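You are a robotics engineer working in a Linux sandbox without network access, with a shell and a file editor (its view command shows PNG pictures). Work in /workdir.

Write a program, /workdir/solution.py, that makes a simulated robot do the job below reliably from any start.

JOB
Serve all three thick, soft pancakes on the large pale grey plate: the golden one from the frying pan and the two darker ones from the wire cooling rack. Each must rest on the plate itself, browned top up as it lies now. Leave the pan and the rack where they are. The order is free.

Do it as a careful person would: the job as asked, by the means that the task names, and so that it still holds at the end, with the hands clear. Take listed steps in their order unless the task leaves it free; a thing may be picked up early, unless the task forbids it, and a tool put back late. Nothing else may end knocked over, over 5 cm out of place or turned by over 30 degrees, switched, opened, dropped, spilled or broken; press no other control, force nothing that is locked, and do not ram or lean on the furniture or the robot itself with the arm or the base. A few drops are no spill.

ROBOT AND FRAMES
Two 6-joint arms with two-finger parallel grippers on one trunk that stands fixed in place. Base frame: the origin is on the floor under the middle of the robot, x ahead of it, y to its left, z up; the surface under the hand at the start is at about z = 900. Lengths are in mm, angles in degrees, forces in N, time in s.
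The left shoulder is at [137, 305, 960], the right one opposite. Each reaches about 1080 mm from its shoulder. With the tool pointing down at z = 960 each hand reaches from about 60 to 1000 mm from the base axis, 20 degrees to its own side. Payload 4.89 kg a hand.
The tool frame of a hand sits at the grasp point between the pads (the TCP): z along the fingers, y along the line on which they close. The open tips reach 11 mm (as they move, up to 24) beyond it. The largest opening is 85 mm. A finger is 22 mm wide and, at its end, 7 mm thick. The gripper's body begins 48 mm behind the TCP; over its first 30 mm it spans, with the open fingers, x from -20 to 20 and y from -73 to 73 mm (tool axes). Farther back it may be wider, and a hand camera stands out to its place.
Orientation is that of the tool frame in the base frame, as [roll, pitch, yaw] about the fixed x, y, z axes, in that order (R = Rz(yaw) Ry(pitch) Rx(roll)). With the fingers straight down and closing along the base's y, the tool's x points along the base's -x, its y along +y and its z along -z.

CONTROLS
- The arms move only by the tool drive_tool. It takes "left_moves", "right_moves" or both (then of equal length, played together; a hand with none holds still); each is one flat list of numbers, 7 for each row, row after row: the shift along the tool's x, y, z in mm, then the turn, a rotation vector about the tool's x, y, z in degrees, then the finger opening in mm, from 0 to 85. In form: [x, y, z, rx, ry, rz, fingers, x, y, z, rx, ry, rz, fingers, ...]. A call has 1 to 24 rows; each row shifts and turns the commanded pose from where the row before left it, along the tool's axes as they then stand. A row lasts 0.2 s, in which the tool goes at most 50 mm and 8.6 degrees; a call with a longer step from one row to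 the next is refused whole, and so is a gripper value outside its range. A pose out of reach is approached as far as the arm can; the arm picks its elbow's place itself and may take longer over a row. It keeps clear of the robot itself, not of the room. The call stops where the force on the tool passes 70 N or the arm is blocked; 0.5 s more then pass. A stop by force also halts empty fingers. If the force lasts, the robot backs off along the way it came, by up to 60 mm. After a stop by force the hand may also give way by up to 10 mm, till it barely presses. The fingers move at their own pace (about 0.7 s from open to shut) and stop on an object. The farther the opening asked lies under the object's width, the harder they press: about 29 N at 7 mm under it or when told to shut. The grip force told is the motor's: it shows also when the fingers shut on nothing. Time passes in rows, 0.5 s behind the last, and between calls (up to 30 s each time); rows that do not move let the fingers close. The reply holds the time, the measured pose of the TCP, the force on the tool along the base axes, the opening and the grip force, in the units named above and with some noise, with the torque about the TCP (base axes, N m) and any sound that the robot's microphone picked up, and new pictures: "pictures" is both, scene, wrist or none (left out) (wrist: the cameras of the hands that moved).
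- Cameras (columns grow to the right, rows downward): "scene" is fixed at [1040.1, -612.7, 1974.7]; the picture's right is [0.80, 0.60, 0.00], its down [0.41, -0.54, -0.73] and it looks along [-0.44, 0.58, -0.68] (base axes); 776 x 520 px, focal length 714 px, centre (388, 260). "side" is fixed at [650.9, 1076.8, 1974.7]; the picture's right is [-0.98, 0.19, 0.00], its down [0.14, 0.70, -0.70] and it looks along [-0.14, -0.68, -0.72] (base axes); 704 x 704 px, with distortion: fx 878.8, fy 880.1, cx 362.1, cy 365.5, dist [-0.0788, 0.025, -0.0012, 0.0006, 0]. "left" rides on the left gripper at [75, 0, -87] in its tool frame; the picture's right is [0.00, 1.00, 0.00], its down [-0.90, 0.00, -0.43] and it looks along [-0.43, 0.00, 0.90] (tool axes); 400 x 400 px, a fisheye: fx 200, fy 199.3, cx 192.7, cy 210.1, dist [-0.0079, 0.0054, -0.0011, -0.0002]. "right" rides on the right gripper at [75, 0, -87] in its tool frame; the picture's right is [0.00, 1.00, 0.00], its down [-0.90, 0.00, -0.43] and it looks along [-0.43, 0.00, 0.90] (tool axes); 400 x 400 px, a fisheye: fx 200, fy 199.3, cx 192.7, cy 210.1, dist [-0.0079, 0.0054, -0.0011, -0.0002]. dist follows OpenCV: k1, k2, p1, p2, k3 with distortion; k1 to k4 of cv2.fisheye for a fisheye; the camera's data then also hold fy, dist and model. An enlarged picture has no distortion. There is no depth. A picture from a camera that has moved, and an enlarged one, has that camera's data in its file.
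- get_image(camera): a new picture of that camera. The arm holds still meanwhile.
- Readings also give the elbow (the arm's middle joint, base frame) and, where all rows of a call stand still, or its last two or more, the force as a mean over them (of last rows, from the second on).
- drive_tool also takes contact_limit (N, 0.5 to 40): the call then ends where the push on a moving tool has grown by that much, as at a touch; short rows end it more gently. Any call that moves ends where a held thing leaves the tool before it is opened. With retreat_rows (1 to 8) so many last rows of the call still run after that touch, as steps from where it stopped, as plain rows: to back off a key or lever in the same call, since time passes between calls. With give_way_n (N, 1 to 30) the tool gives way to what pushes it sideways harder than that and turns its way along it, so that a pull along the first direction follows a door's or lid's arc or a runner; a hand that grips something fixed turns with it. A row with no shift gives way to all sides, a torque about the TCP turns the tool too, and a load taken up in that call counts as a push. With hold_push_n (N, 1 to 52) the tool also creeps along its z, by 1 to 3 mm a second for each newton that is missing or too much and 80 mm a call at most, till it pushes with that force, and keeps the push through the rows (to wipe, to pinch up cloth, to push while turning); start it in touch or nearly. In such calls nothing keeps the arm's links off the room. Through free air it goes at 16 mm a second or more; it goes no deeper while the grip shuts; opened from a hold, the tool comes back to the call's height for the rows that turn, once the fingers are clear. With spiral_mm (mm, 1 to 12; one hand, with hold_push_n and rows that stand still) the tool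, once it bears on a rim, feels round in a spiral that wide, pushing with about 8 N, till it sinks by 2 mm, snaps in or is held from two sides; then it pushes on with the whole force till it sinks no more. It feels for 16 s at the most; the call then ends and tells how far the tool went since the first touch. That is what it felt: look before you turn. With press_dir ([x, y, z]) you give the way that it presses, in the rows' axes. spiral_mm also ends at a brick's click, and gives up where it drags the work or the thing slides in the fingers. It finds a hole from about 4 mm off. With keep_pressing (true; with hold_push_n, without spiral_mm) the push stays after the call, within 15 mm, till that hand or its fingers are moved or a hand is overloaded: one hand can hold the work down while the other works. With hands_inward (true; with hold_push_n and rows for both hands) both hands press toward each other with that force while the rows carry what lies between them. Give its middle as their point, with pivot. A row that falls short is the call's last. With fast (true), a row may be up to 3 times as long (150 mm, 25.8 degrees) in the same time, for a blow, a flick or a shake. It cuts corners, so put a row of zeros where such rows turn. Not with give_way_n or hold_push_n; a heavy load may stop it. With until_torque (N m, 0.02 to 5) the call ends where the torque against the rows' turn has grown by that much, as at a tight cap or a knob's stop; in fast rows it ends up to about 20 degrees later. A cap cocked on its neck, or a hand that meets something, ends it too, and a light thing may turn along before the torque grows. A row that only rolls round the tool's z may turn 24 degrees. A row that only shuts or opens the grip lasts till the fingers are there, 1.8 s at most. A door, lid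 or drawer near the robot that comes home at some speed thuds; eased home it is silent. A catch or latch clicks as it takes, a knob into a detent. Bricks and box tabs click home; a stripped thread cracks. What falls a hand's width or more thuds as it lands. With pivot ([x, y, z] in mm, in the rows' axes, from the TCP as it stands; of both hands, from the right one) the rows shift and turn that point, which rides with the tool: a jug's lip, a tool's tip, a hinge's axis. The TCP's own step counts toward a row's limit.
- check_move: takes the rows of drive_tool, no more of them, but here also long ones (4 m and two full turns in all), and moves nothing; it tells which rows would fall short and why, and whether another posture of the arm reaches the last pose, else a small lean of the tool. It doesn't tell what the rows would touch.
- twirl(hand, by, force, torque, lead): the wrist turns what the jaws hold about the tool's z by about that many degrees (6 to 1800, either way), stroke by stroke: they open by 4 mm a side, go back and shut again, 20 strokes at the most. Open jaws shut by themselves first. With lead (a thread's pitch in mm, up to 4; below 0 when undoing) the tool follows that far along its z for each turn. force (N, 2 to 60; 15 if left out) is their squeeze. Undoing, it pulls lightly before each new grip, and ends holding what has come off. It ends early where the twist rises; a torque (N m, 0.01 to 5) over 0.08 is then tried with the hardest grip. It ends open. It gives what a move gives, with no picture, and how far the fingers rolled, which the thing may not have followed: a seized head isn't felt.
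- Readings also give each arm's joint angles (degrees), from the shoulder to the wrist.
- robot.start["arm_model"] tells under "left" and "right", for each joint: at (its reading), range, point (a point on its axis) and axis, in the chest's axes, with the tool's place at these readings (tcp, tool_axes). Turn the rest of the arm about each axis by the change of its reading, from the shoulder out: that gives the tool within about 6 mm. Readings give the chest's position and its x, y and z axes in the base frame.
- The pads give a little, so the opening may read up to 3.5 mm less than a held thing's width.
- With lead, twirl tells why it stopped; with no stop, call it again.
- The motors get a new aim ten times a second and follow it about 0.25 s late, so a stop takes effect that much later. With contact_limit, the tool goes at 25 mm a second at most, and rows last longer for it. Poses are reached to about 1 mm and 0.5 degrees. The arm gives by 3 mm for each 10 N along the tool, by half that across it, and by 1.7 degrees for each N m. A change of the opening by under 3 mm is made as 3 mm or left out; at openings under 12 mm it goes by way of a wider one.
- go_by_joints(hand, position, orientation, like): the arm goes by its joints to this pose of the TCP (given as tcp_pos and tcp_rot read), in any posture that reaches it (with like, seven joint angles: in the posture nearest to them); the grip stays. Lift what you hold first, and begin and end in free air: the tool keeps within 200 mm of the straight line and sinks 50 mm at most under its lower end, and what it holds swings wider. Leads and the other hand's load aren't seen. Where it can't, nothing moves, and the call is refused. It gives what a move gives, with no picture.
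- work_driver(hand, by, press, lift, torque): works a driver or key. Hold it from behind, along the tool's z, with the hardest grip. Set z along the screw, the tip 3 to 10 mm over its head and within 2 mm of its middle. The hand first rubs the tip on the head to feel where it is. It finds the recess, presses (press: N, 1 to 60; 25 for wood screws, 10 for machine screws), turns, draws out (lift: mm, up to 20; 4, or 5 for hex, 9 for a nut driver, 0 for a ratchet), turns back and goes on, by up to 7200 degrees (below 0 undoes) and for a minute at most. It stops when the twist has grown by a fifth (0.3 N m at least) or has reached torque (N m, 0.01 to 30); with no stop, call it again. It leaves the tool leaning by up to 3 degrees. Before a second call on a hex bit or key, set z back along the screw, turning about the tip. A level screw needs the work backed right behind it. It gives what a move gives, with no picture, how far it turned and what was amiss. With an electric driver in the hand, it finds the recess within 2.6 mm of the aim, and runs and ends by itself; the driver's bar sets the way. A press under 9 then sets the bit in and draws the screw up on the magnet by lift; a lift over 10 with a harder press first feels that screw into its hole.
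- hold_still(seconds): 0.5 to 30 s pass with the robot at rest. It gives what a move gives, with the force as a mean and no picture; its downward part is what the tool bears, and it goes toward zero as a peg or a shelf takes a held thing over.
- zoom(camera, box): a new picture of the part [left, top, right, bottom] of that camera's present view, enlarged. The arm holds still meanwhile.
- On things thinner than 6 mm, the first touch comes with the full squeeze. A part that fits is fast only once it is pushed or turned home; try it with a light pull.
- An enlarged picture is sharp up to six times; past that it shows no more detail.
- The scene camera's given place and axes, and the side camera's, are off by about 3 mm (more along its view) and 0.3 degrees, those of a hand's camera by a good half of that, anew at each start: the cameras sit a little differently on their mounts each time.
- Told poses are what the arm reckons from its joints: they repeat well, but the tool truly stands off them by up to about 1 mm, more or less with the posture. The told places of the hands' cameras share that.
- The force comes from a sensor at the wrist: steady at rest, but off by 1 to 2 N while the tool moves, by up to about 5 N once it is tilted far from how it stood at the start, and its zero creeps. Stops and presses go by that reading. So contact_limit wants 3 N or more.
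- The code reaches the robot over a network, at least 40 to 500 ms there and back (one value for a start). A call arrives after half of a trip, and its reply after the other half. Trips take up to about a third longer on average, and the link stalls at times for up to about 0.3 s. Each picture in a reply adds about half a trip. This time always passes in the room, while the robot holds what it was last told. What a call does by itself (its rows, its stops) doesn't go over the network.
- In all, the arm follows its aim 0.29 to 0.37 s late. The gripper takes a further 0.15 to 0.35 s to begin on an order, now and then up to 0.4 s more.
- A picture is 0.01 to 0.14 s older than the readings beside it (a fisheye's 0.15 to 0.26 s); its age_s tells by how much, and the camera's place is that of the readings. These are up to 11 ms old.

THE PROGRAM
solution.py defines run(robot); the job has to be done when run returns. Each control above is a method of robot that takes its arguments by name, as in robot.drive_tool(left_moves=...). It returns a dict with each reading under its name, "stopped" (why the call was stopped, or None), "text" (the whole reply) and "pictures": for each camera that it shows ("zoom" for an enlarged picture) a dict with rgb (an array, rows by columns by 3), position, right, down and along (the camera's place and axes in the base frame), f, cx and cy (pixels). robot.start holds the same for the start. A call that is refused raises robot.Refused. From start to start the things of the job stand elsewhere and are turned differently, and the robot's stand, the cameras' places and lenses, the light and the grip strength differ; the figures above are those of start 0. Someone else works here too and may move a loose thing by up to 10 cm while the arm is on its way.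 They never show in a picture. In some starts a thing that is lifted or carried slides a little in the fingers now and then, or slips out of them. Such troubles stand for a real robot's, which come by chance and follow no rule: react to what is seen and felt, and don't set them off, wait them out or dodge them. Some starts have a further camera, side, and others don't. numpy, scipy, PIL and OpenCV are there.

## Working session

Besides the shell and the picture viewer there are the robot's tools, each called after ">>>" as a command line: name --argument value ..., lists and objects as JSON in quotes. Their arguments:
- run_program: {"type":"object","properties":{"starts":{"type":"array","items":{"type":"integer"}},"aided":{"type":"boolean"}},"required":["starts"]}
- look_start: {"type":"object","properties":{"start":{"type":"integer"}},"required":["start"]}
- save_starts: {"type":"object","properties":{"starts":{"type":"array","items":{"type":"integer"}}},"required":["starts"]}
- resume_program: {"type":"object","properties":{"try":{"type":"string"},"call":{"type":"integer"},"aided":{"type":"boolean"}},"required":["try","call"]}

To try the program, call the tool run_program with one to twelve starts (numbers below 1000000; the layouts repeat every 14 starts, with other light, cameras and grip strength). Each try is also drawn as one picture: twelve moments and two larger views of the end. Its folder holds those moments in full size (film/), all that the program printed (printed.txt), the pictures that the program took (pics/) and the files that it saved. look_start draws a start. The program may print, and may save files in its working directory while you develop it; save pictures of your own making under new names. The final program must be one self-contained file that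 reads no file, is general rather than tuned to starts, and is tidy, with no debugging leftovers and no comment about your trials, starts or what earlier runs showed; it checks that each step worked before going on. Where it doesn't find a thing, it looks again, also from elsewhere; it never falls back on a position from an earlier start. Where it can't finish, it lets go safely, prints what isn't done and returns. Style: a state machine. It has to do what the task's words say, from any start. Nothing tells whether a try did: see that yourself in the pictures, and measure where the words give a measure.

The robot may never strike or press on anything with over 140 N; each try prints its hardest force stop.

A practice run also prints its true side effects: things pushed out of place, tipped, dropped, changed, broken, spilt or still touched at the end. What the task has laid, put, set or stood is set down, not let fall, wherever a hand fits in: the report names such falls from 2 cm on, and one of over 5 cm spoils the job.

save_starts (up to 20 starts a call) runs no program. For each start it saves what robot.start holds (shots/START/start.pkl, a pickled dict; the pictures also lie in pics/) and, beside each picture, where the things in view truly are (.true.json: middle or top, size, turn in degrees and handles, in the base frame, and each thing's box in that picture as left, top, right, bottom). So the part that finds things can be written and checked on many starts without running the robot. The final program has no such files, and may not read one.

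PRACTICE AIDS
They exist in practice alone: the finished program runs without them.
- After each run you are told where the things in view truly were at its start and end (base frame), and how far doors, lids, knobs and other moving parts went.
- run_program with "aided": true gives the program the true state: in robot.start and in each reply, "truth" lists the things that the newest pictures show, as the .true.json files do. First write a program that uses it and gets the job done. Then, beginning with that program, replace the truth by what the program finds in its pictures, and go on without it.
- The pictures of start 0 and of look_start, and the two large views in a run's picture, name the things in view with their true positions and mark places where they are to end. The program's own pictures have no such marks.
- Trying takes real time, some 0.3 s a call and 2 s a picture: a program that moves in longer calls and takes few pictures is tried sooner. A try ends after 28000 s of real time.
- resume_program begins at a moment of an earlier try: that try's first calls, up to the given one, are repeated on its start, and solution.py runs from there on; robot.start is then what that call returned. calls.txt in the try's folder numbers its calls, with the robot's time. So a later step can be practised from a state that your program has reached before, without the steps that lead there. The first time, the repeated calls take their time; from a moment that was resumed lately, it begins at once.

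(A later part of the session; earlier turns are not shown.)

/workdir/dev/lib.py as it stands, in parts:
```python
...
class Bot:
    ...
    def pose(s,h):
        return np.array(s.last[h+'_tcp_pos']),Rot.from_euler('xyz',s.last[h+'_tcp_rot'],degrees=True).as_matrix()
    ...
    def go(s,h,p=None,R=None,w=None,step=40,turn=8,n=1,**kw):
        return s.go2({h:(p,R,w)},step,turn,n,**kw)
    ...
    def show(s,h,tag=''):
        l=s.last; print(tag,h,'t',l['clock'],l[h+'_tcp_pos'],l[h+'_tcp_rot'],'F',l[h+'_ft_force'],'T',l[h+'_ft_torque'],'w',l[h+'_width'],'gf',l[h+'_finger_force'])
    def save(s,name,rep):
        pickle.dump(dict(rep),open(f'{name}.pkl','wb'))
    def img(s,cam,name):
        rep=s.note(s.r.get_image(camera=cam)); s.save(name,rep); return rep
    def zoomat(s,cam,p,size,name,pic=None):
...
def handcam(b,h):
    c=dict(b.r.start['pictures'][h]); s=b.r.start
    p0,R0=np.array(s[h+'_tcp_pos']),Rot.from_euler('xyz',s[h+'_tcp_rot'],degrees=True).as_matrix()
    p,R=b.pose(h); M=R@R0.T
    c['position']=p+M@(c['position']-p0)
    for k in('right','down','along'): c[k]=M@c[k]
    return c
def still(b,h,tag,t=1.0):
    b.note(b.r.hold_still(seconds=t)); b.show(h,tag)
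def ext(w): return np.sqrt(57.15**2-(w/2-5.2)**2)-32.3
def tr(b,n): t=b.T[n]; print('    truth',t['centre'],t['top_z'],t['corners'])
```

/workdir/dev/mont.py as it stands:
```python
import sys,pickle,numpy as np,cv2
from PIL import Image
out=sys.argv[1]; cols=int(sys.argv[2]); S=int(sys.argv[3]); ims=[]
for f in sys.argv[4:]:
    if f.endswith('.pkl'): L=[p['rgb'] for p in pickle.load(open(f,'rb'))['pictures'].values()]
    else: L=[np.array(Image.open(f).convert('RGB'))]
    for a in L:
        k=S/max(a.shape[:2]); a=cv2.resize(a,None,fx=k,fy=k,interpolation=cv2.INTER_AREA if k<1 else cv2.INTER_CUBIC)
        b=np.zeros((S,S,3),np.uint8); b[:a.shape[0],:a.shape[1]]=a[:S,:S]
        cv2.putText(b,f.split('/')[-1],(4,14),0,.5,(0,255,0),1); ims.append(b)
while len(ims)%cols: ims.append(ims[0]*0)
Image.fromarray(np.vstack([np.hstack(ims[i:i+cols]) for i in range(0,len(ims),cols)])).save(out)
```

```bash
cd /workdir; R=$(ls -d runs/*|tail -1); cat $R/printed.txt; tail -4 $R/calls.txt; python dev/mont.py dev/m.png 4 450 $R/plate.pkl $R/z*.pkl $R/*Down.pkl
```

```text
STOPPED stopped in row 8 (left hand): the force on the tool changed by as much as was asked; the commanded pose now lies on the row's line, as far along as the tool got
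probe 0 left t 8.8 [554.0, 411.3, 930.2] [-180.0, -0.1, 179.9] F [-0.2, 0.2, 0.9] T [-0.04, -0.01, 0.0] w 0.0 gf 25.2
clock: 8.8
left_tcp_pos: [554.0, 411.3, 930.2]
left_tcp_rot: [-180.0, -0.1, 179.9]
left_ft_force: [-0.2, 0.2, 0.9]
left_ft_torque: [-0.04, -0.01, 0.0]
left_width: 0.0
left_finger_force: 25.2
left_joint angles: [-14.7, 6.1, 0.0, 116.3, 122.4, 90.0, -14.8]
left_elbow: [105.1, 424.9, 1383.0]
right_tcp_pos: [329.6, -419.7, 1249.8]
right_tcp_rot: [-179.9, 0.2, 179.9]
right_ft_force: [0.7, 0.6, 0.2]
right_ft_torque: [-0.09, 0.1, -0.01]
right_width: 85.3
right_finger_force: 0.0
right_joint angles: [-29.8, -31.3, 0.0, 95.9, 64.8, 90.0, -29.7]
right_elbow: [-128.2, -303.9, 1323.0]
left joints allow a turn about the tool's z of: [160.0, -190.0]
chest position: [0.1, 0.1, 959.9]
chest axes: [[1.0, 0.0, 0.0], [0.0, 1.0, 0.0], [0.0, 0.0, 1.0]]
stopped in row 8 (left hand): the force on the tool changed by as much as was asked; the commanded pose now lies on the row's line, as far along as the tool got
STOPPED stopped in row 8 (left hand): the force on the tool changed by as much as was asked; the commanded pose now lies on the row's line, as far along as the tool got
probe 55 left t 13.5 [555.5, 467.1, 930.2] [-180.0, -0.1, 179.9] F [-0.3, 0.2, 0.9] T [-0.04, -0.05, 0.0] w 0.0 gf 21.3
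STOPPED stopped in row 8 (left hand): the force on the tool changed by as much as was asked; the commanded pose now lies on the row's line, as far along as the tool got
probe 70 left t 17.8 [555.2, 482.2, 930.0] [-180.0, -0.1, 179.9] F [0.0, -0.3, 0.5] T [0.04, -0.01, 0.0] w 0.0 gf 25.1
STOPPED stopped in row 8 (left hand): the force on the tool changed by as much as was asked; the commanded pose now lies on the row's line, as far along as the tool got
probe 80 left t 22.2 [554.7, 492.0, 930.3] [-180.0, -0.1, 179.9] F [-0.4, -0.3, 0.2] T [0.03, -0.06, 0.0] w 0.0 gf 25.2
STOPPED stopped in row 9 (left hand): the force on the tool changed by as much as was asked; the commanded pose now lies on the row's line, as far along as the tool got
probe 90 left t 26.7 [554.8, 502.0, 938.4] [-180.0, -0.1, 179.9] F [-0.1, -0.2, 0.5] T [0.02, 0.0, -0.01] w 0.0 gf 25.0
STOPPED stopped in row 6 (left hand): the force on the tool changed by as much as was asked; the commanded pose now lies on the row's line, as far along as the tool got
probe 100 left t 30.7 [555.2, 512.0, 944.0] [-180.0, -0.1, 179.9] F [-0.3, -0.4, 0.5] T [0.04, -0.04, -0.01] w 0.0 gf 24.9
[-8.5, 53.2, 0.0, 27.5, 80.9, 89.9, 71.5]
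80 width 84.68986040100162 centroid [898.74456896 408.51974319]
[-8.5, 53.4, 0.0, 27.1, 80.6, 89.8, 26.3]
35 width 89.15140394573433 centroid [899.74346066 406.90598095]
[-8.5, 53.1, 0.0, 27.8, 81.2, 89.9, -18.6]
-10 width 90.13604581841292 centroid [898.65861928 405.72346618]
[-8.5, 53.3, 0.0, 27.3, 80.9, 90.0, -63.5]
-55 width 89.99413738874534 centroid [896.749686   405.84955839]
[-8.5, 53.4, 0.0, 27.1, 80.6, 89.8, -108.7]
-100 width 85.2429519485454 centroid [894.99043114 405.87198072]
[array([896.31395128, 408.94832666]), array([892.7382667 , 406.26909808])] [894.52610899 407.60871237]
above left t 45.7 [894.4, 407.8, 996.0] [179.8, 0.2, 80.0] F [-0.5, -0.1, 0.9] T [0.01, -0.07, -0.02] w 85.3 gf 0.1
around left t 47.7 [894.6, 407.6, 966.2] [179.8, 0.1, 80.0] F [-0.8, -0.2, 0.6] T [0.02, -0.11, 0.0] w 85.3 gf 0.0
STOPPED stopped in row 9 (left hand): the force on the tool changed by as much as was asked; the commanded pose now lies on the row's line, as far along as the tool got
touch left t 50.1 [894.4, 408.4, 954.5] [179.9, 0.1, 80.0] F [0.0, -0.6, 3.1] T [0.04, 0.05, 0.0] w 85.3 gf 0.1
    truth [898.0, 409.0, 960.0] 977.0 [[928.0, 444.0, 955.0], [877.0, 445.0, 955.0], [864.0, 384.0, 963.0], [921.0, 367.0, 950.0]]
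34 47.7 s drive_tool
35 50.1 s drive_tool
36 50.4 s zoom
37 50.8 s get_image
```

View /workdir/dev/m.png

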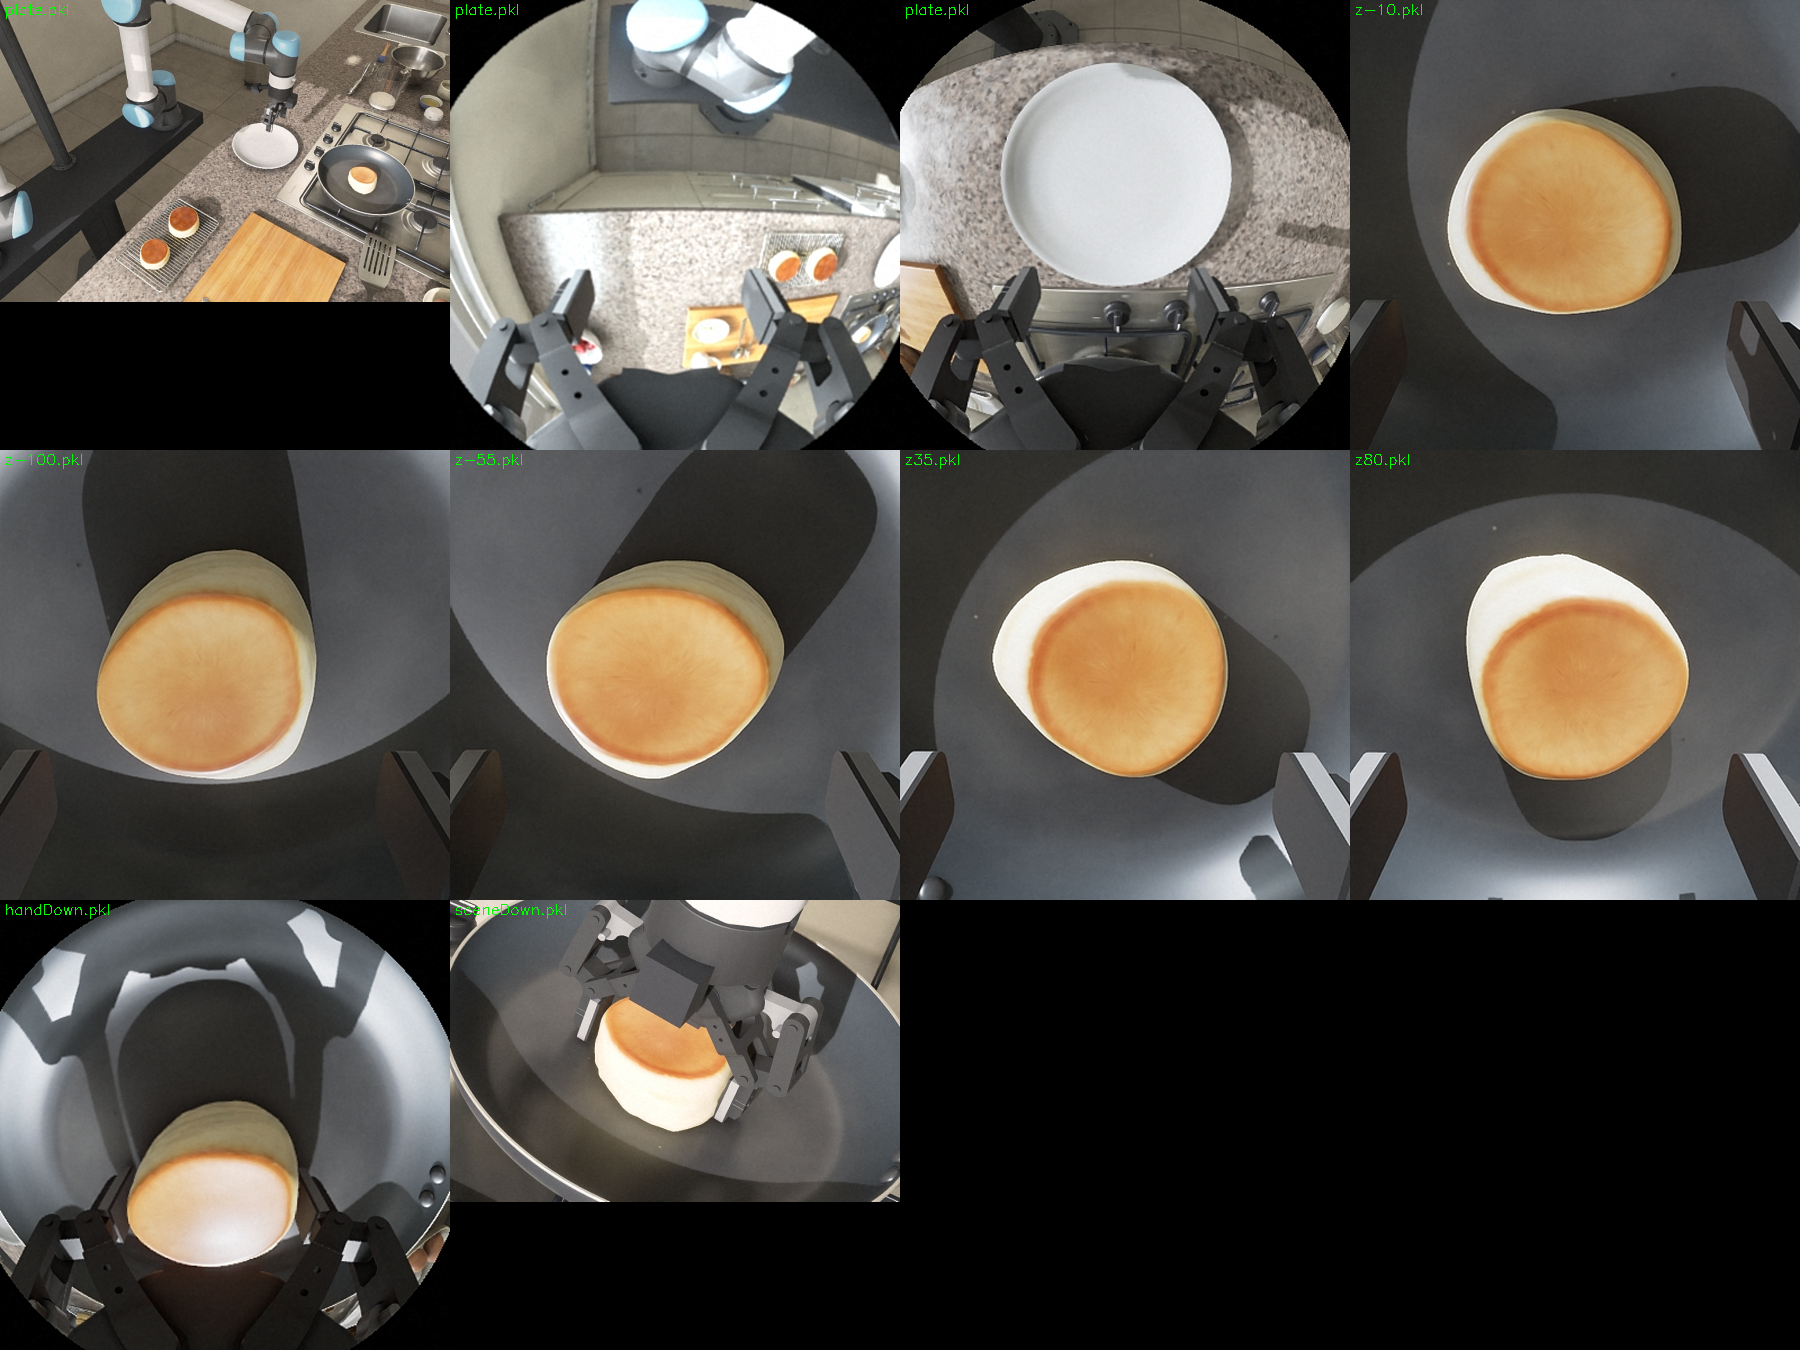

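```bash
cd /workdir; cat > dev/e5.py <<'E'
def run(robot):
    b=Bot(robot)
    h='left'; n='golden pancake'
    b.cams=b.img('scene','s0')['pictures']
    c=np.array(b.T[n]['centre']); pl=np.array(b.T['serving plate']['centre'])
    m=b.pose(h)[0][:2]; fl=944.5
    W=64
    b.go(h,[*m,fl+ext(76)],w=76); b.show(h,'w')
    z=fl+ext(W)
    b.go(h,[*m,z],w=W); b.show(h,'w'); tr(b,n)
    b.go(h,[*m,z+20],step=8); b.show(h,'up'); tr(b,n)
    still(b,h,'hold',3); tr(b,n)
    b.zoomat('scene',c+[0,0,20],160,f'a1'); b.img(h,f'a2')
    b.go(h,[*m,z+75],step=15); b.show(h,'up'); tr(b,n)
    t=pl[:2]+57*b.cmd[h][1][:2,0]*-1
    b.go(h,[*t,z+75],step=25,pictures='wrist'); b.show(h,'over'); tr(b,n); b.save('a3',b.last)
    b.go(h,[*t,906+ext(W)+55],step=15,pictures='wrist'); b.show(h,'low'); tr(b,n); b.save('a4',b.last)
    b.zoomat('scene',[*t,960],200,'a5')
    b.go(h,[*t,906+ext(W)+20],step=10); b.show(h,'low'); tr(b,n)
    for d in (12,9,6):
        b.go(h,[*t,906+ext(W)+d],step=10); b.show(h,f'd{d}'); tr(b,n)
    b.go(h,w=85); b.show(h,'open'); tr(b,n)
    b.go(h,[*t,1040],step=15,pictures='wrist'); tr(b,n); b.save('a6',b.last)
    b.zoomat('scene',[*t,920],200,'a7'); b.zoomat(h,[*t,925],130,'a8',handcam(b,h))
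    still(b,h,'end',5); tr(b,n); print(t,b.T['serving plate'])
E
cat dev/lib.py dev/e5.py > solution.py
```

```text
(no output)
```

>>> resume_program --try "006_start4" --call 37 --aided true

```text
start 4: the program ran to its end; ended at 83 s after 20 calls; force stops 0; side effects: none; picture: runs/007_start4/film.png
truly, at the start (base frame, mm): large dark pancake middle [531.0, -9.0, 931.0]; serving plate middle [555.0, 412.0, 912.0], turned 105.0 degrees; golden pancake middle [899.0, 409.0, 960.0]; small dark pancake middle [530.0, -131.0, 929.0]; cooling rack middle [530.0, -70.0, 908.0], turned 0.0 degrees
truly, at the end (base frame, mm): large dark pancake middle [531.0, -9.0, 931.0]; serving plate middle [555.0, 412.0, 912.0], turned 105.0 degrees; golden pancake middle [547.0, 357.0, 924.0]; small dark pancake middle [530.0, -131.0, 929.0]; front right knob middle [727.0, 415.0, 916.0], turned to 0.0 degrees (shut 0.0, open 160.0); back right knob middle [727.0, 495.0, 916.0], turned to 0.0 degrees (shut 0.0, open 160.0); oven temperature dial middle [387.0, 365.0, 806.0], turned to 0.0 degrees (shut 0.0, open 260.0); back left knob middle [727.0, 575.0, 916.0], turned to 0.0 degrees (shut 0.0, open 160.0); front left knob middle [727.0, 655.0, 916.0], turned to 0.0 degrees (shut 0.0, open 160.0); frying pan middle [992.0, 393.0, 977.0], turned -4.0 degrees; cooling rack middle [530.0, -70.0, 908.0], turned 0.0 degrees
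truly, parts that move: front right knob turns from 0 (shut) to 160 (open) degrees: 0 at the start, 0 to 0 on the way, 0 at the end; back right knob turns from 0 (shut) to 160 (open) degrees: 0 at the start, 0 to 0 on the way, 0 at the end; back left knob turns from 0 (shut) to 160 (open) degrees: 0 at the start, 0 to 0 on the way, 0 at the end; front left knob turns from 0 (shut) to 160 (open) degrees: 0 at the start, 0 to 0 on the way, 0 at the end; oven temperature dial turns from 0 (shut) to 260 (open) degrees: 0 at the start, 0 to 0 on the way, 0 at the end; oven mode dial turns from 0 (shut) to 270 (open) degrees: 0 at the start, 0 to 0 on the way, 0 at the end; oven door turns from 0 (shut) to 88 (open) degrees: -0 at the start, -0 to -0 on the way, -0 at the end; top kitchen unit drawer slides from 0 (shut) to 475 (open) mm: 0 at the start, 0 to 0 on the way, 0 at the end
61.9 [894.6, 408.2, 1037.8] [179.8, 0.1, 80.0] F [-0.5, -0.1, -0.7] T [0.0, -0.07, -0.02] w 63.4 gf 1.3
    truth [897.0, 409.0, 1031.0] 1051.0 [[926.0, 445.0, 1025.0], [875.0, 446.0, 1026.0], [866.0, 380.0, 1038.0], [919.0, 368.0, 1021.0]]
over left t 65.8 [545.8, 355.1, 1038.1] [179.7, 0.1, 80.0] F [-0.3, -0.1, -0.5] T [0.01, -0.04, -0.01] w 63.4 gf 1.0
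    truth [548.0, 356.0, 1031.0] 1051.0 [[577.0, 392.0, 1026.0], [526.0, 393.0, 1026.0], [517.0, 327.0, 1038.0], [570.0, 315.0, 1021.0]]
low left t 67.6 [545.5, 354.8, 979.3] [179.8, 0.1, 80.0] F [-0.7, -0.2, 0.3] T [0.02, -0.11, 0.0] w 63.4 gf 0.8
    truth [547.0, 356.0, 973.0] 992.0 [[577.0, 391.0, 967.0], [526.0, 393.0, 968.0], [517.0, 327.0, 980.0], [570.0, 315.0, 962.0]]
low left t 69.7 [545.7, 355.1, 944.7] [179.8, 0.1, 80.0] F [-0.6, 0.0, 0.1] T [0.01, -0.08, -0.01] w 63.4 gf 1.5
    truth [548.0, 356.0, 938.0] 958.0 [[577.0, 391.0, 932.0], [526.0, 393.0, 933.0], [517.0, 327.0, 945.0], [570.0, 315.0, 928.0]]
d12 left t 70.7 [545.7, 354.9, 937.0] [179.8, 0.1, 80.0] F [-0.3, 0.0, 0.4] T [0.02, -0.04, 0.0] w 63.4 gf 1.4
    truth [548.0, 356.0, 931.0] 950.0 [[577.0, 391.0, 924.0], [526.0, 393.0, 925.0], [517.0, 327.0, 938.0], [570.0, 315.0, 921.0]]
d9 left t 71.7 [545.7, 354.9, 933.5] [179.8, 0.1, 80.0] F [-0.7, 0.0, 0.4] T [0.0, -0.11, 0.0] w 63.4 gf 1.4
    truth [548.0, 356.0, 928.0] 947.0 [[577.0, 391.0, 920.0], [526.0, 393.0, 921.0], [517.0, 327.0, 937.0], [570.0, 315.0, 920.0]]
d6 left t 72.7 [545.6, 354.8, 931.1] [179.8, 0.1, 80.0] F [-0.2, 0.3, 0.6] T [-0.03, -0.03, 0.0] w 63.4 gf 1.2
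    truth [548.0, 356.0, 926.0] 947.0 [[577.0, 392.0, 918.0], [526.0, 393.0, 919.0], [517.0, 328.0, 935.0], [570.0, 315.0, 920.0]]
open left t 74.3 [545.6, 354.8, 931.1] [179.8, 0.1, 80.0] F [-0.6, 0.1, 0.9] T [-0.01, -0.08, -0.01] w 85.3 gf 0.0
    truth [547.0, 357.0, 924.0] 945.0 [[577.0, 392.0, 917.0], [526.0, 393.0, 917.0], [516.0, 329.0, 933.0], [570.0, 315.0, 920.0]]
    truth [547.0, 357.0, 924.0] 945.0 [[577.0, 392.0, 917.0], [526.0, 393.0, 917.0], [510.0, 336.0, 932.0], [570.0, 315.0, 920.0]]
end left t 83.3 [545.4, 354.8, 1040.7] [179.8, 0.1, 80.0] F [-0.7, -0.2, 0.0] T [0.02, -0.1, -0.02] w 85.3 gf 0.2
    truth [547.0, 357.0, 924.0] 945.0 [[577.0, 392.0, 917.0], [526.0, 393.0, 917.0], [510.0, 336.0, 932.0], [570.0, 315.0, 920.0]]
[545.10206895 355.86604358] {'name': 'serving plate', 'centre': [555.0, 412.0, 912.0], 'size': [234.0, 234.0, 25.0], 'yaw': 105.0, 'tilt': 0, 'foot_top_z': [900.0, 925.0]}
```

```bash
cd /workdir; R=$(ls -d runs/*|tail -1); head -16 $R/printed.txt; python dev/mont.py dev/m.png 4 450 $R/a?.pkl
```

```text
w left t 52.9 [894.3, 408.1, 958.9] [179.8, 0.1, 80.0] F [-0.4, -0.4, 0.1] T [0.06, -0.06, -0.01] w 76.3 gf 0.0
w left t 54.4 [894.4, 408.2, 962.8] [179.8, 0.1, 80.0] F [-0.4, 0.0, 0.0] T [-0.02, -0.05, -0.01] w 63.4 gf 1.5
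    truth [897.0, 409.0, 960.0] 978.0 [[926.0, 445.0, 956.0], [876.0, 446.0, 955.0], [866.0, 380.0, 967.0], [918.0, 368.0, 950.0]]
up left t 55.9 [894.4, 408.3, 982.2] [179.8, 0.1, 80.0] F [-0.4, 0.5, -0.2] T [-0.07, -0.05, -0.01] w 63.4 gf 1.3
    truth [896.0, 409.0, 977.0] 996.0 [[926.0, 445.0, 972.0], [875.0, 446.0, 972.0], [866.0, 380.0, 984.0], [919.0, 368.0, 967.0]]
hold left t 59.6 [894.5, 408.3, 982.3] [179.8, 0.1, 80.0] F [-0.2, 0.2, -0.3] T [-0.03, -0.02, -0.01] w 63.4 gf 1.8
    truth [897.0, 409.0, 976.0] 996.0 [[926.0, 445.0, 970.0], [875.0, 446.0, 971.0], [866.0, 380.0, 983.0], [919.0, 368.0, 966.0]]
up left t 61.9 [894.6, 408.2, 1037.8] [179.8, 0.1, 80.0] F [-0.5, -0.1, -0.7] T [0.0, -0.07, -0.02] w 63.4 gf 1.3
    truth [897.0, 409.0, 1031.0] 1051.0 [[926.0, 445.0, 1025.0], [875.0, 446.0, 1026.0], [866.0, 380.0, 1038.0], [919.0, 368.0, 1021.0]]
over left t 65.8 [545.8, 355.1, 1038.1] [179.7, 0.1, 80.0] F [-0.3, -0.1, -0.5] T [0.01, -0.04, -0.01] w 63.4 gf 1.0
    truth [548.0, 356.0, 1031.0] 1051.0 [[577.0, 392.0, 1026.0], [526.0, 393.0, 1026.0], [517.0, 327.0, 1038.0], [570.0, 315.0, 1021.0]]
low left t 67.6 [545.5, 354.8, 979.3] [179.8, 0.1, 80.0] F [-0.7, -0.2, 0.3] T [0.02, -0.11, 0.0] w 63.4 gf 0.8
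    truth [547.0, 356.0, 973.0] 992.0 [[577.0, 391.0, 967.0], [526.0, 393.0, 968.0], [517.0, 327.0, 980.0], [570.0, 315.0, 962.0]]
low left t 69.7 [545.7, 355.1, 944.7] [179.8, 0.1, 80.0] F [-0.6, 0.0, 0.1] T [0.01, -0.08, -0.01] w 63.4 gf 1.5
    truth [548.0, 356.0, 938.0] 958.0 [[577.0, 391.0, 932.0], [526.0, 393.0, 933.0], [517.0, 327.0, 945.0], [570.0, 315.0, 928.0]]
d12 left t 70.7 [545.7, 354.9, 937.0] [179.8, 0.1, 80.0] F [-0.3, 0.0, 0.4] T [0.02, -0.04, 0.0] w 63.4 gf 1.4
```

View /workdir/dev/m.png

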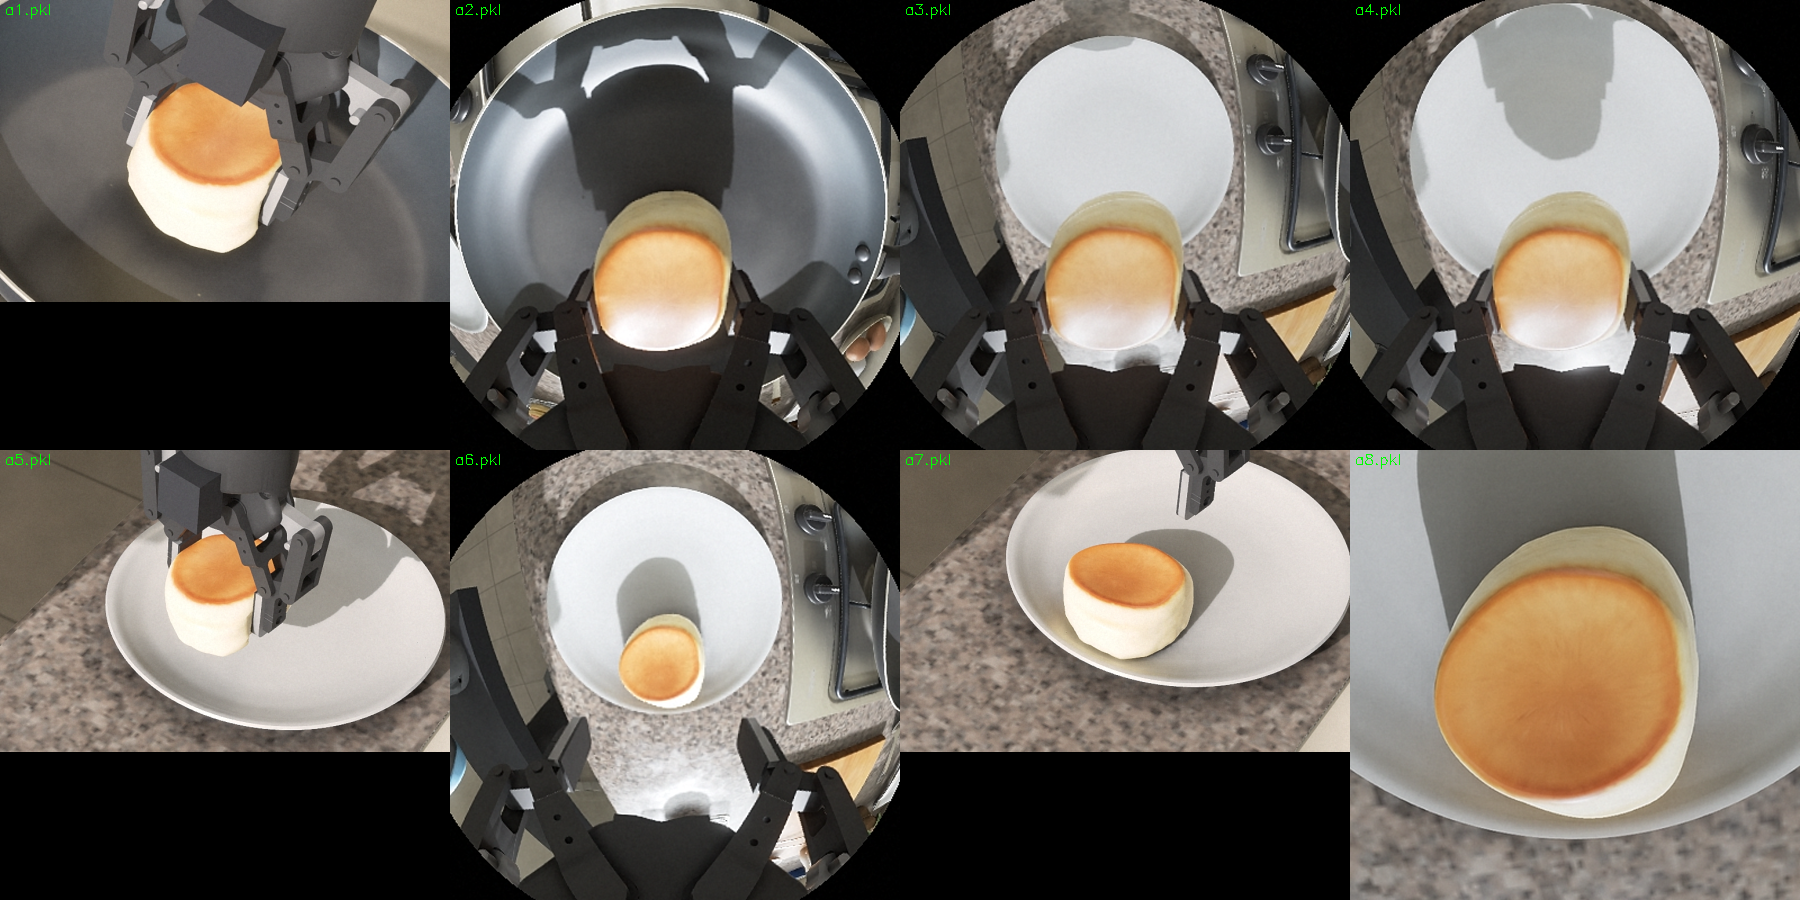

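>>> save_starts --starts '[20,21,22,23,24,25,26,27,28,29,30,31,32,33,34,35,36,37,38,39]'

```text
shots/20: start.pkl, pics/000_scene.true.json, pics/000_right.true.json, pics/000_left.true.json, pics/000_side.true.json
shots/21: start.pkl, pics/000_scene.true.json, pics/000_right.true.json, pics/000_left.true.json, pics/000_side.true.json
shots/22: start.pkl, pics/000_scene.true.json, pics/000_right.true.json, pics/000_left.true.json, pics/000_side.true.json
shots/23: start.pkl, pics/000_scene.true.json, pics/000_right.true.json, pics/000_left.true.json, pics/000_side.true.json
shots/24: start.pkl, pics/000_scene.true.json, pics/000_right.true.json, pics/000_left.true.json, pics/000_side.true.json
shots/25: start.pkl, pics/000_scene.true.json, pics/000_right.true.json, pics/000_left.true.json, pics/000_side.true.json
shots/26: start.pkl, pics/000_scene.true.json, pics/000_right.true.json, pics/000_left.true.json, pics/000_side.true.json
shots/27: start.pkl, pics/000_scene.true.json, pics/000_right.true.json, pics/000_left.true.json, pics/000_side.true.json
shots/28: start.pkl, pics/000_scene.true.json, pics/000_right.true.json, pics/000_left.true.json, pics/000_side.true.json
shots/29: start.pkl, pics/000_scene.true.json, pics/000_right.true.json, pics/000_left.true.json, pics/000_side.true.json
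shots/30: start.pkl, pics/000_scene.true.json, pics/000_right.true.json, pics/000_left.true.json, pics/000_side.true.json
shots/31: start.pkl, pics/000_scene.true.json, pics/000_right.true.json, pics/000_left.true.json, pics/000_side.true.json
shots/32: start.pkl, pics/000_scene.true.json, pics/000_right.true.json, pics/000_left.true.json, pics/000_side.true.json
shots/33: start.pkl, pics/000_scene.true.json, pics/000_right.true.json, pics/000_left.true.json, pics/000_side.true.json
shots/34: start.pkl, pics/000_scene.true.json, pics/000_right.true.json, pics/000_left.true.json, pics/000_side.true.json
shots/35: start.pkl, pics/000_scene.true.json, pics/000_right.true.json, pics/000_left.true.json, pics/000_side.true.json
shots/36: start.pkl, pics/000_scene.true.json, pics/000_right.true.json, pics/000_left.true.json, pics/000_side.true.json
shots/37: start.pkl, pics/000_scene.true.json, pics/000_right.true.json, pics/000_left.true.json, pics/000_side.true.json
shots/38: start.pkl, pics/000_scene.true.json, pics/000_right.true.json, pics/000_left.true.json, pics/000_side.true.json
shots/39: start.pkl, pics/000_scene.true.json, pics/000_right.true.json, pics/000_left.true.json, pics/000_side.true.json
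```

>>> save_starts --starts '[40,41,42,43,44,45,46,47,48,49,50,51,52,53,54,55,56,57,58,59]'

```text
shots/40: start.pkl, pics/000_scene.true.json, pics/000_right.true.json, pics/000_left.true.json, pics/000_side.true.json
shots/41: start.pkl, pics/000_scene.true.json, pics/000_right.true.json, pics/000_left.true.json, pics/000_side.true.json
shots/42: start.pkl, pics/000_scene.true.json, pics/000_right.true.json, pics/000_left.true.json, pics/000_side.true.json
shots/43: start.pkl, pics/000_scene.true.json, pics/000_right.true.json, pics/000_left.true.json, pics/000_side.true.json
shots/44: start.pkl, pics/000_scene.true.json, pics/000_right.true.json, pics/000_left.true.json, pics/000_side.true.json
shots/45: start.pkl, pics/000_scene.true.json, pics/000_right.true.json, pics/000_left.true.json, pics/000_side.true.json
shots/46: start.pkl, pics/000_scene.true.json, pics/000_right.true.json, pics/000_left.true.json, pics/000_side.true.json
shots/47: start.pkl, pics/000_scene.true.json, pics/000_right.true.json, pics/000_left.true.json, pics/000_side.true.json
shots/48: start.pkl, pics/000_scene.true.json, pics/000_right.true.json, pics/000_left.true.json, pics/000_side.true.json
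shots/49: start.pkl, pics/000_scene.true.json, pics/000_right.true.json, pics/000_left.true.json, pics/000_side.true.json
shots/50: start.pkl, pics/000_scene.true.json, pics/000_right.true.json, pics/000_left.true.json, pics/000_side.true.json
shots/51: start.pkl, pics/000_scene.true.json, pics/000_right.true.json, pics/000_left.true.json, pics/000_side.true.json
shots/52: start.pkl, pics/000_scene.true.json, pics/000_right.true.json, pics/000_left.true.json, pics/000_side.true.json
shots/53: start.pkl, pics/000_scene.true.json, pics/000_right.true.json, pics/000_left.true.json, pics/000_side.true.json
shots/54: start.pkl, pics/000_scene.true.json, pics/000_right.true.json, pics/000_left.true.json, pics/000_side.true.json
shots/55: start.pkl, pics/000_scene.true.json, pics/000_right.true.json, pics/000_left.true.json, pics/000_side.true.json
shots/56: start.pkl, pics/000_scene.true.json, pics/000_right.true.json, pics/000_left.true.json, pics/000_side.true.json
shots/57: start.pkl, pics/000_scene.true.json, pics/000_right.true.json, pics/000_left.true.json, pics/000_side.true.json
shots/58: start.pkl, pics/000_scene.true.json, pics/000_right.true.json, pics/000_left.true.json, pics/000_side.true.json
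shots/59: start.pkl, pics/000_scene.true.json, pics/000_right.true.json, pics/000_left.true.json, pics/000_side.true.json
```

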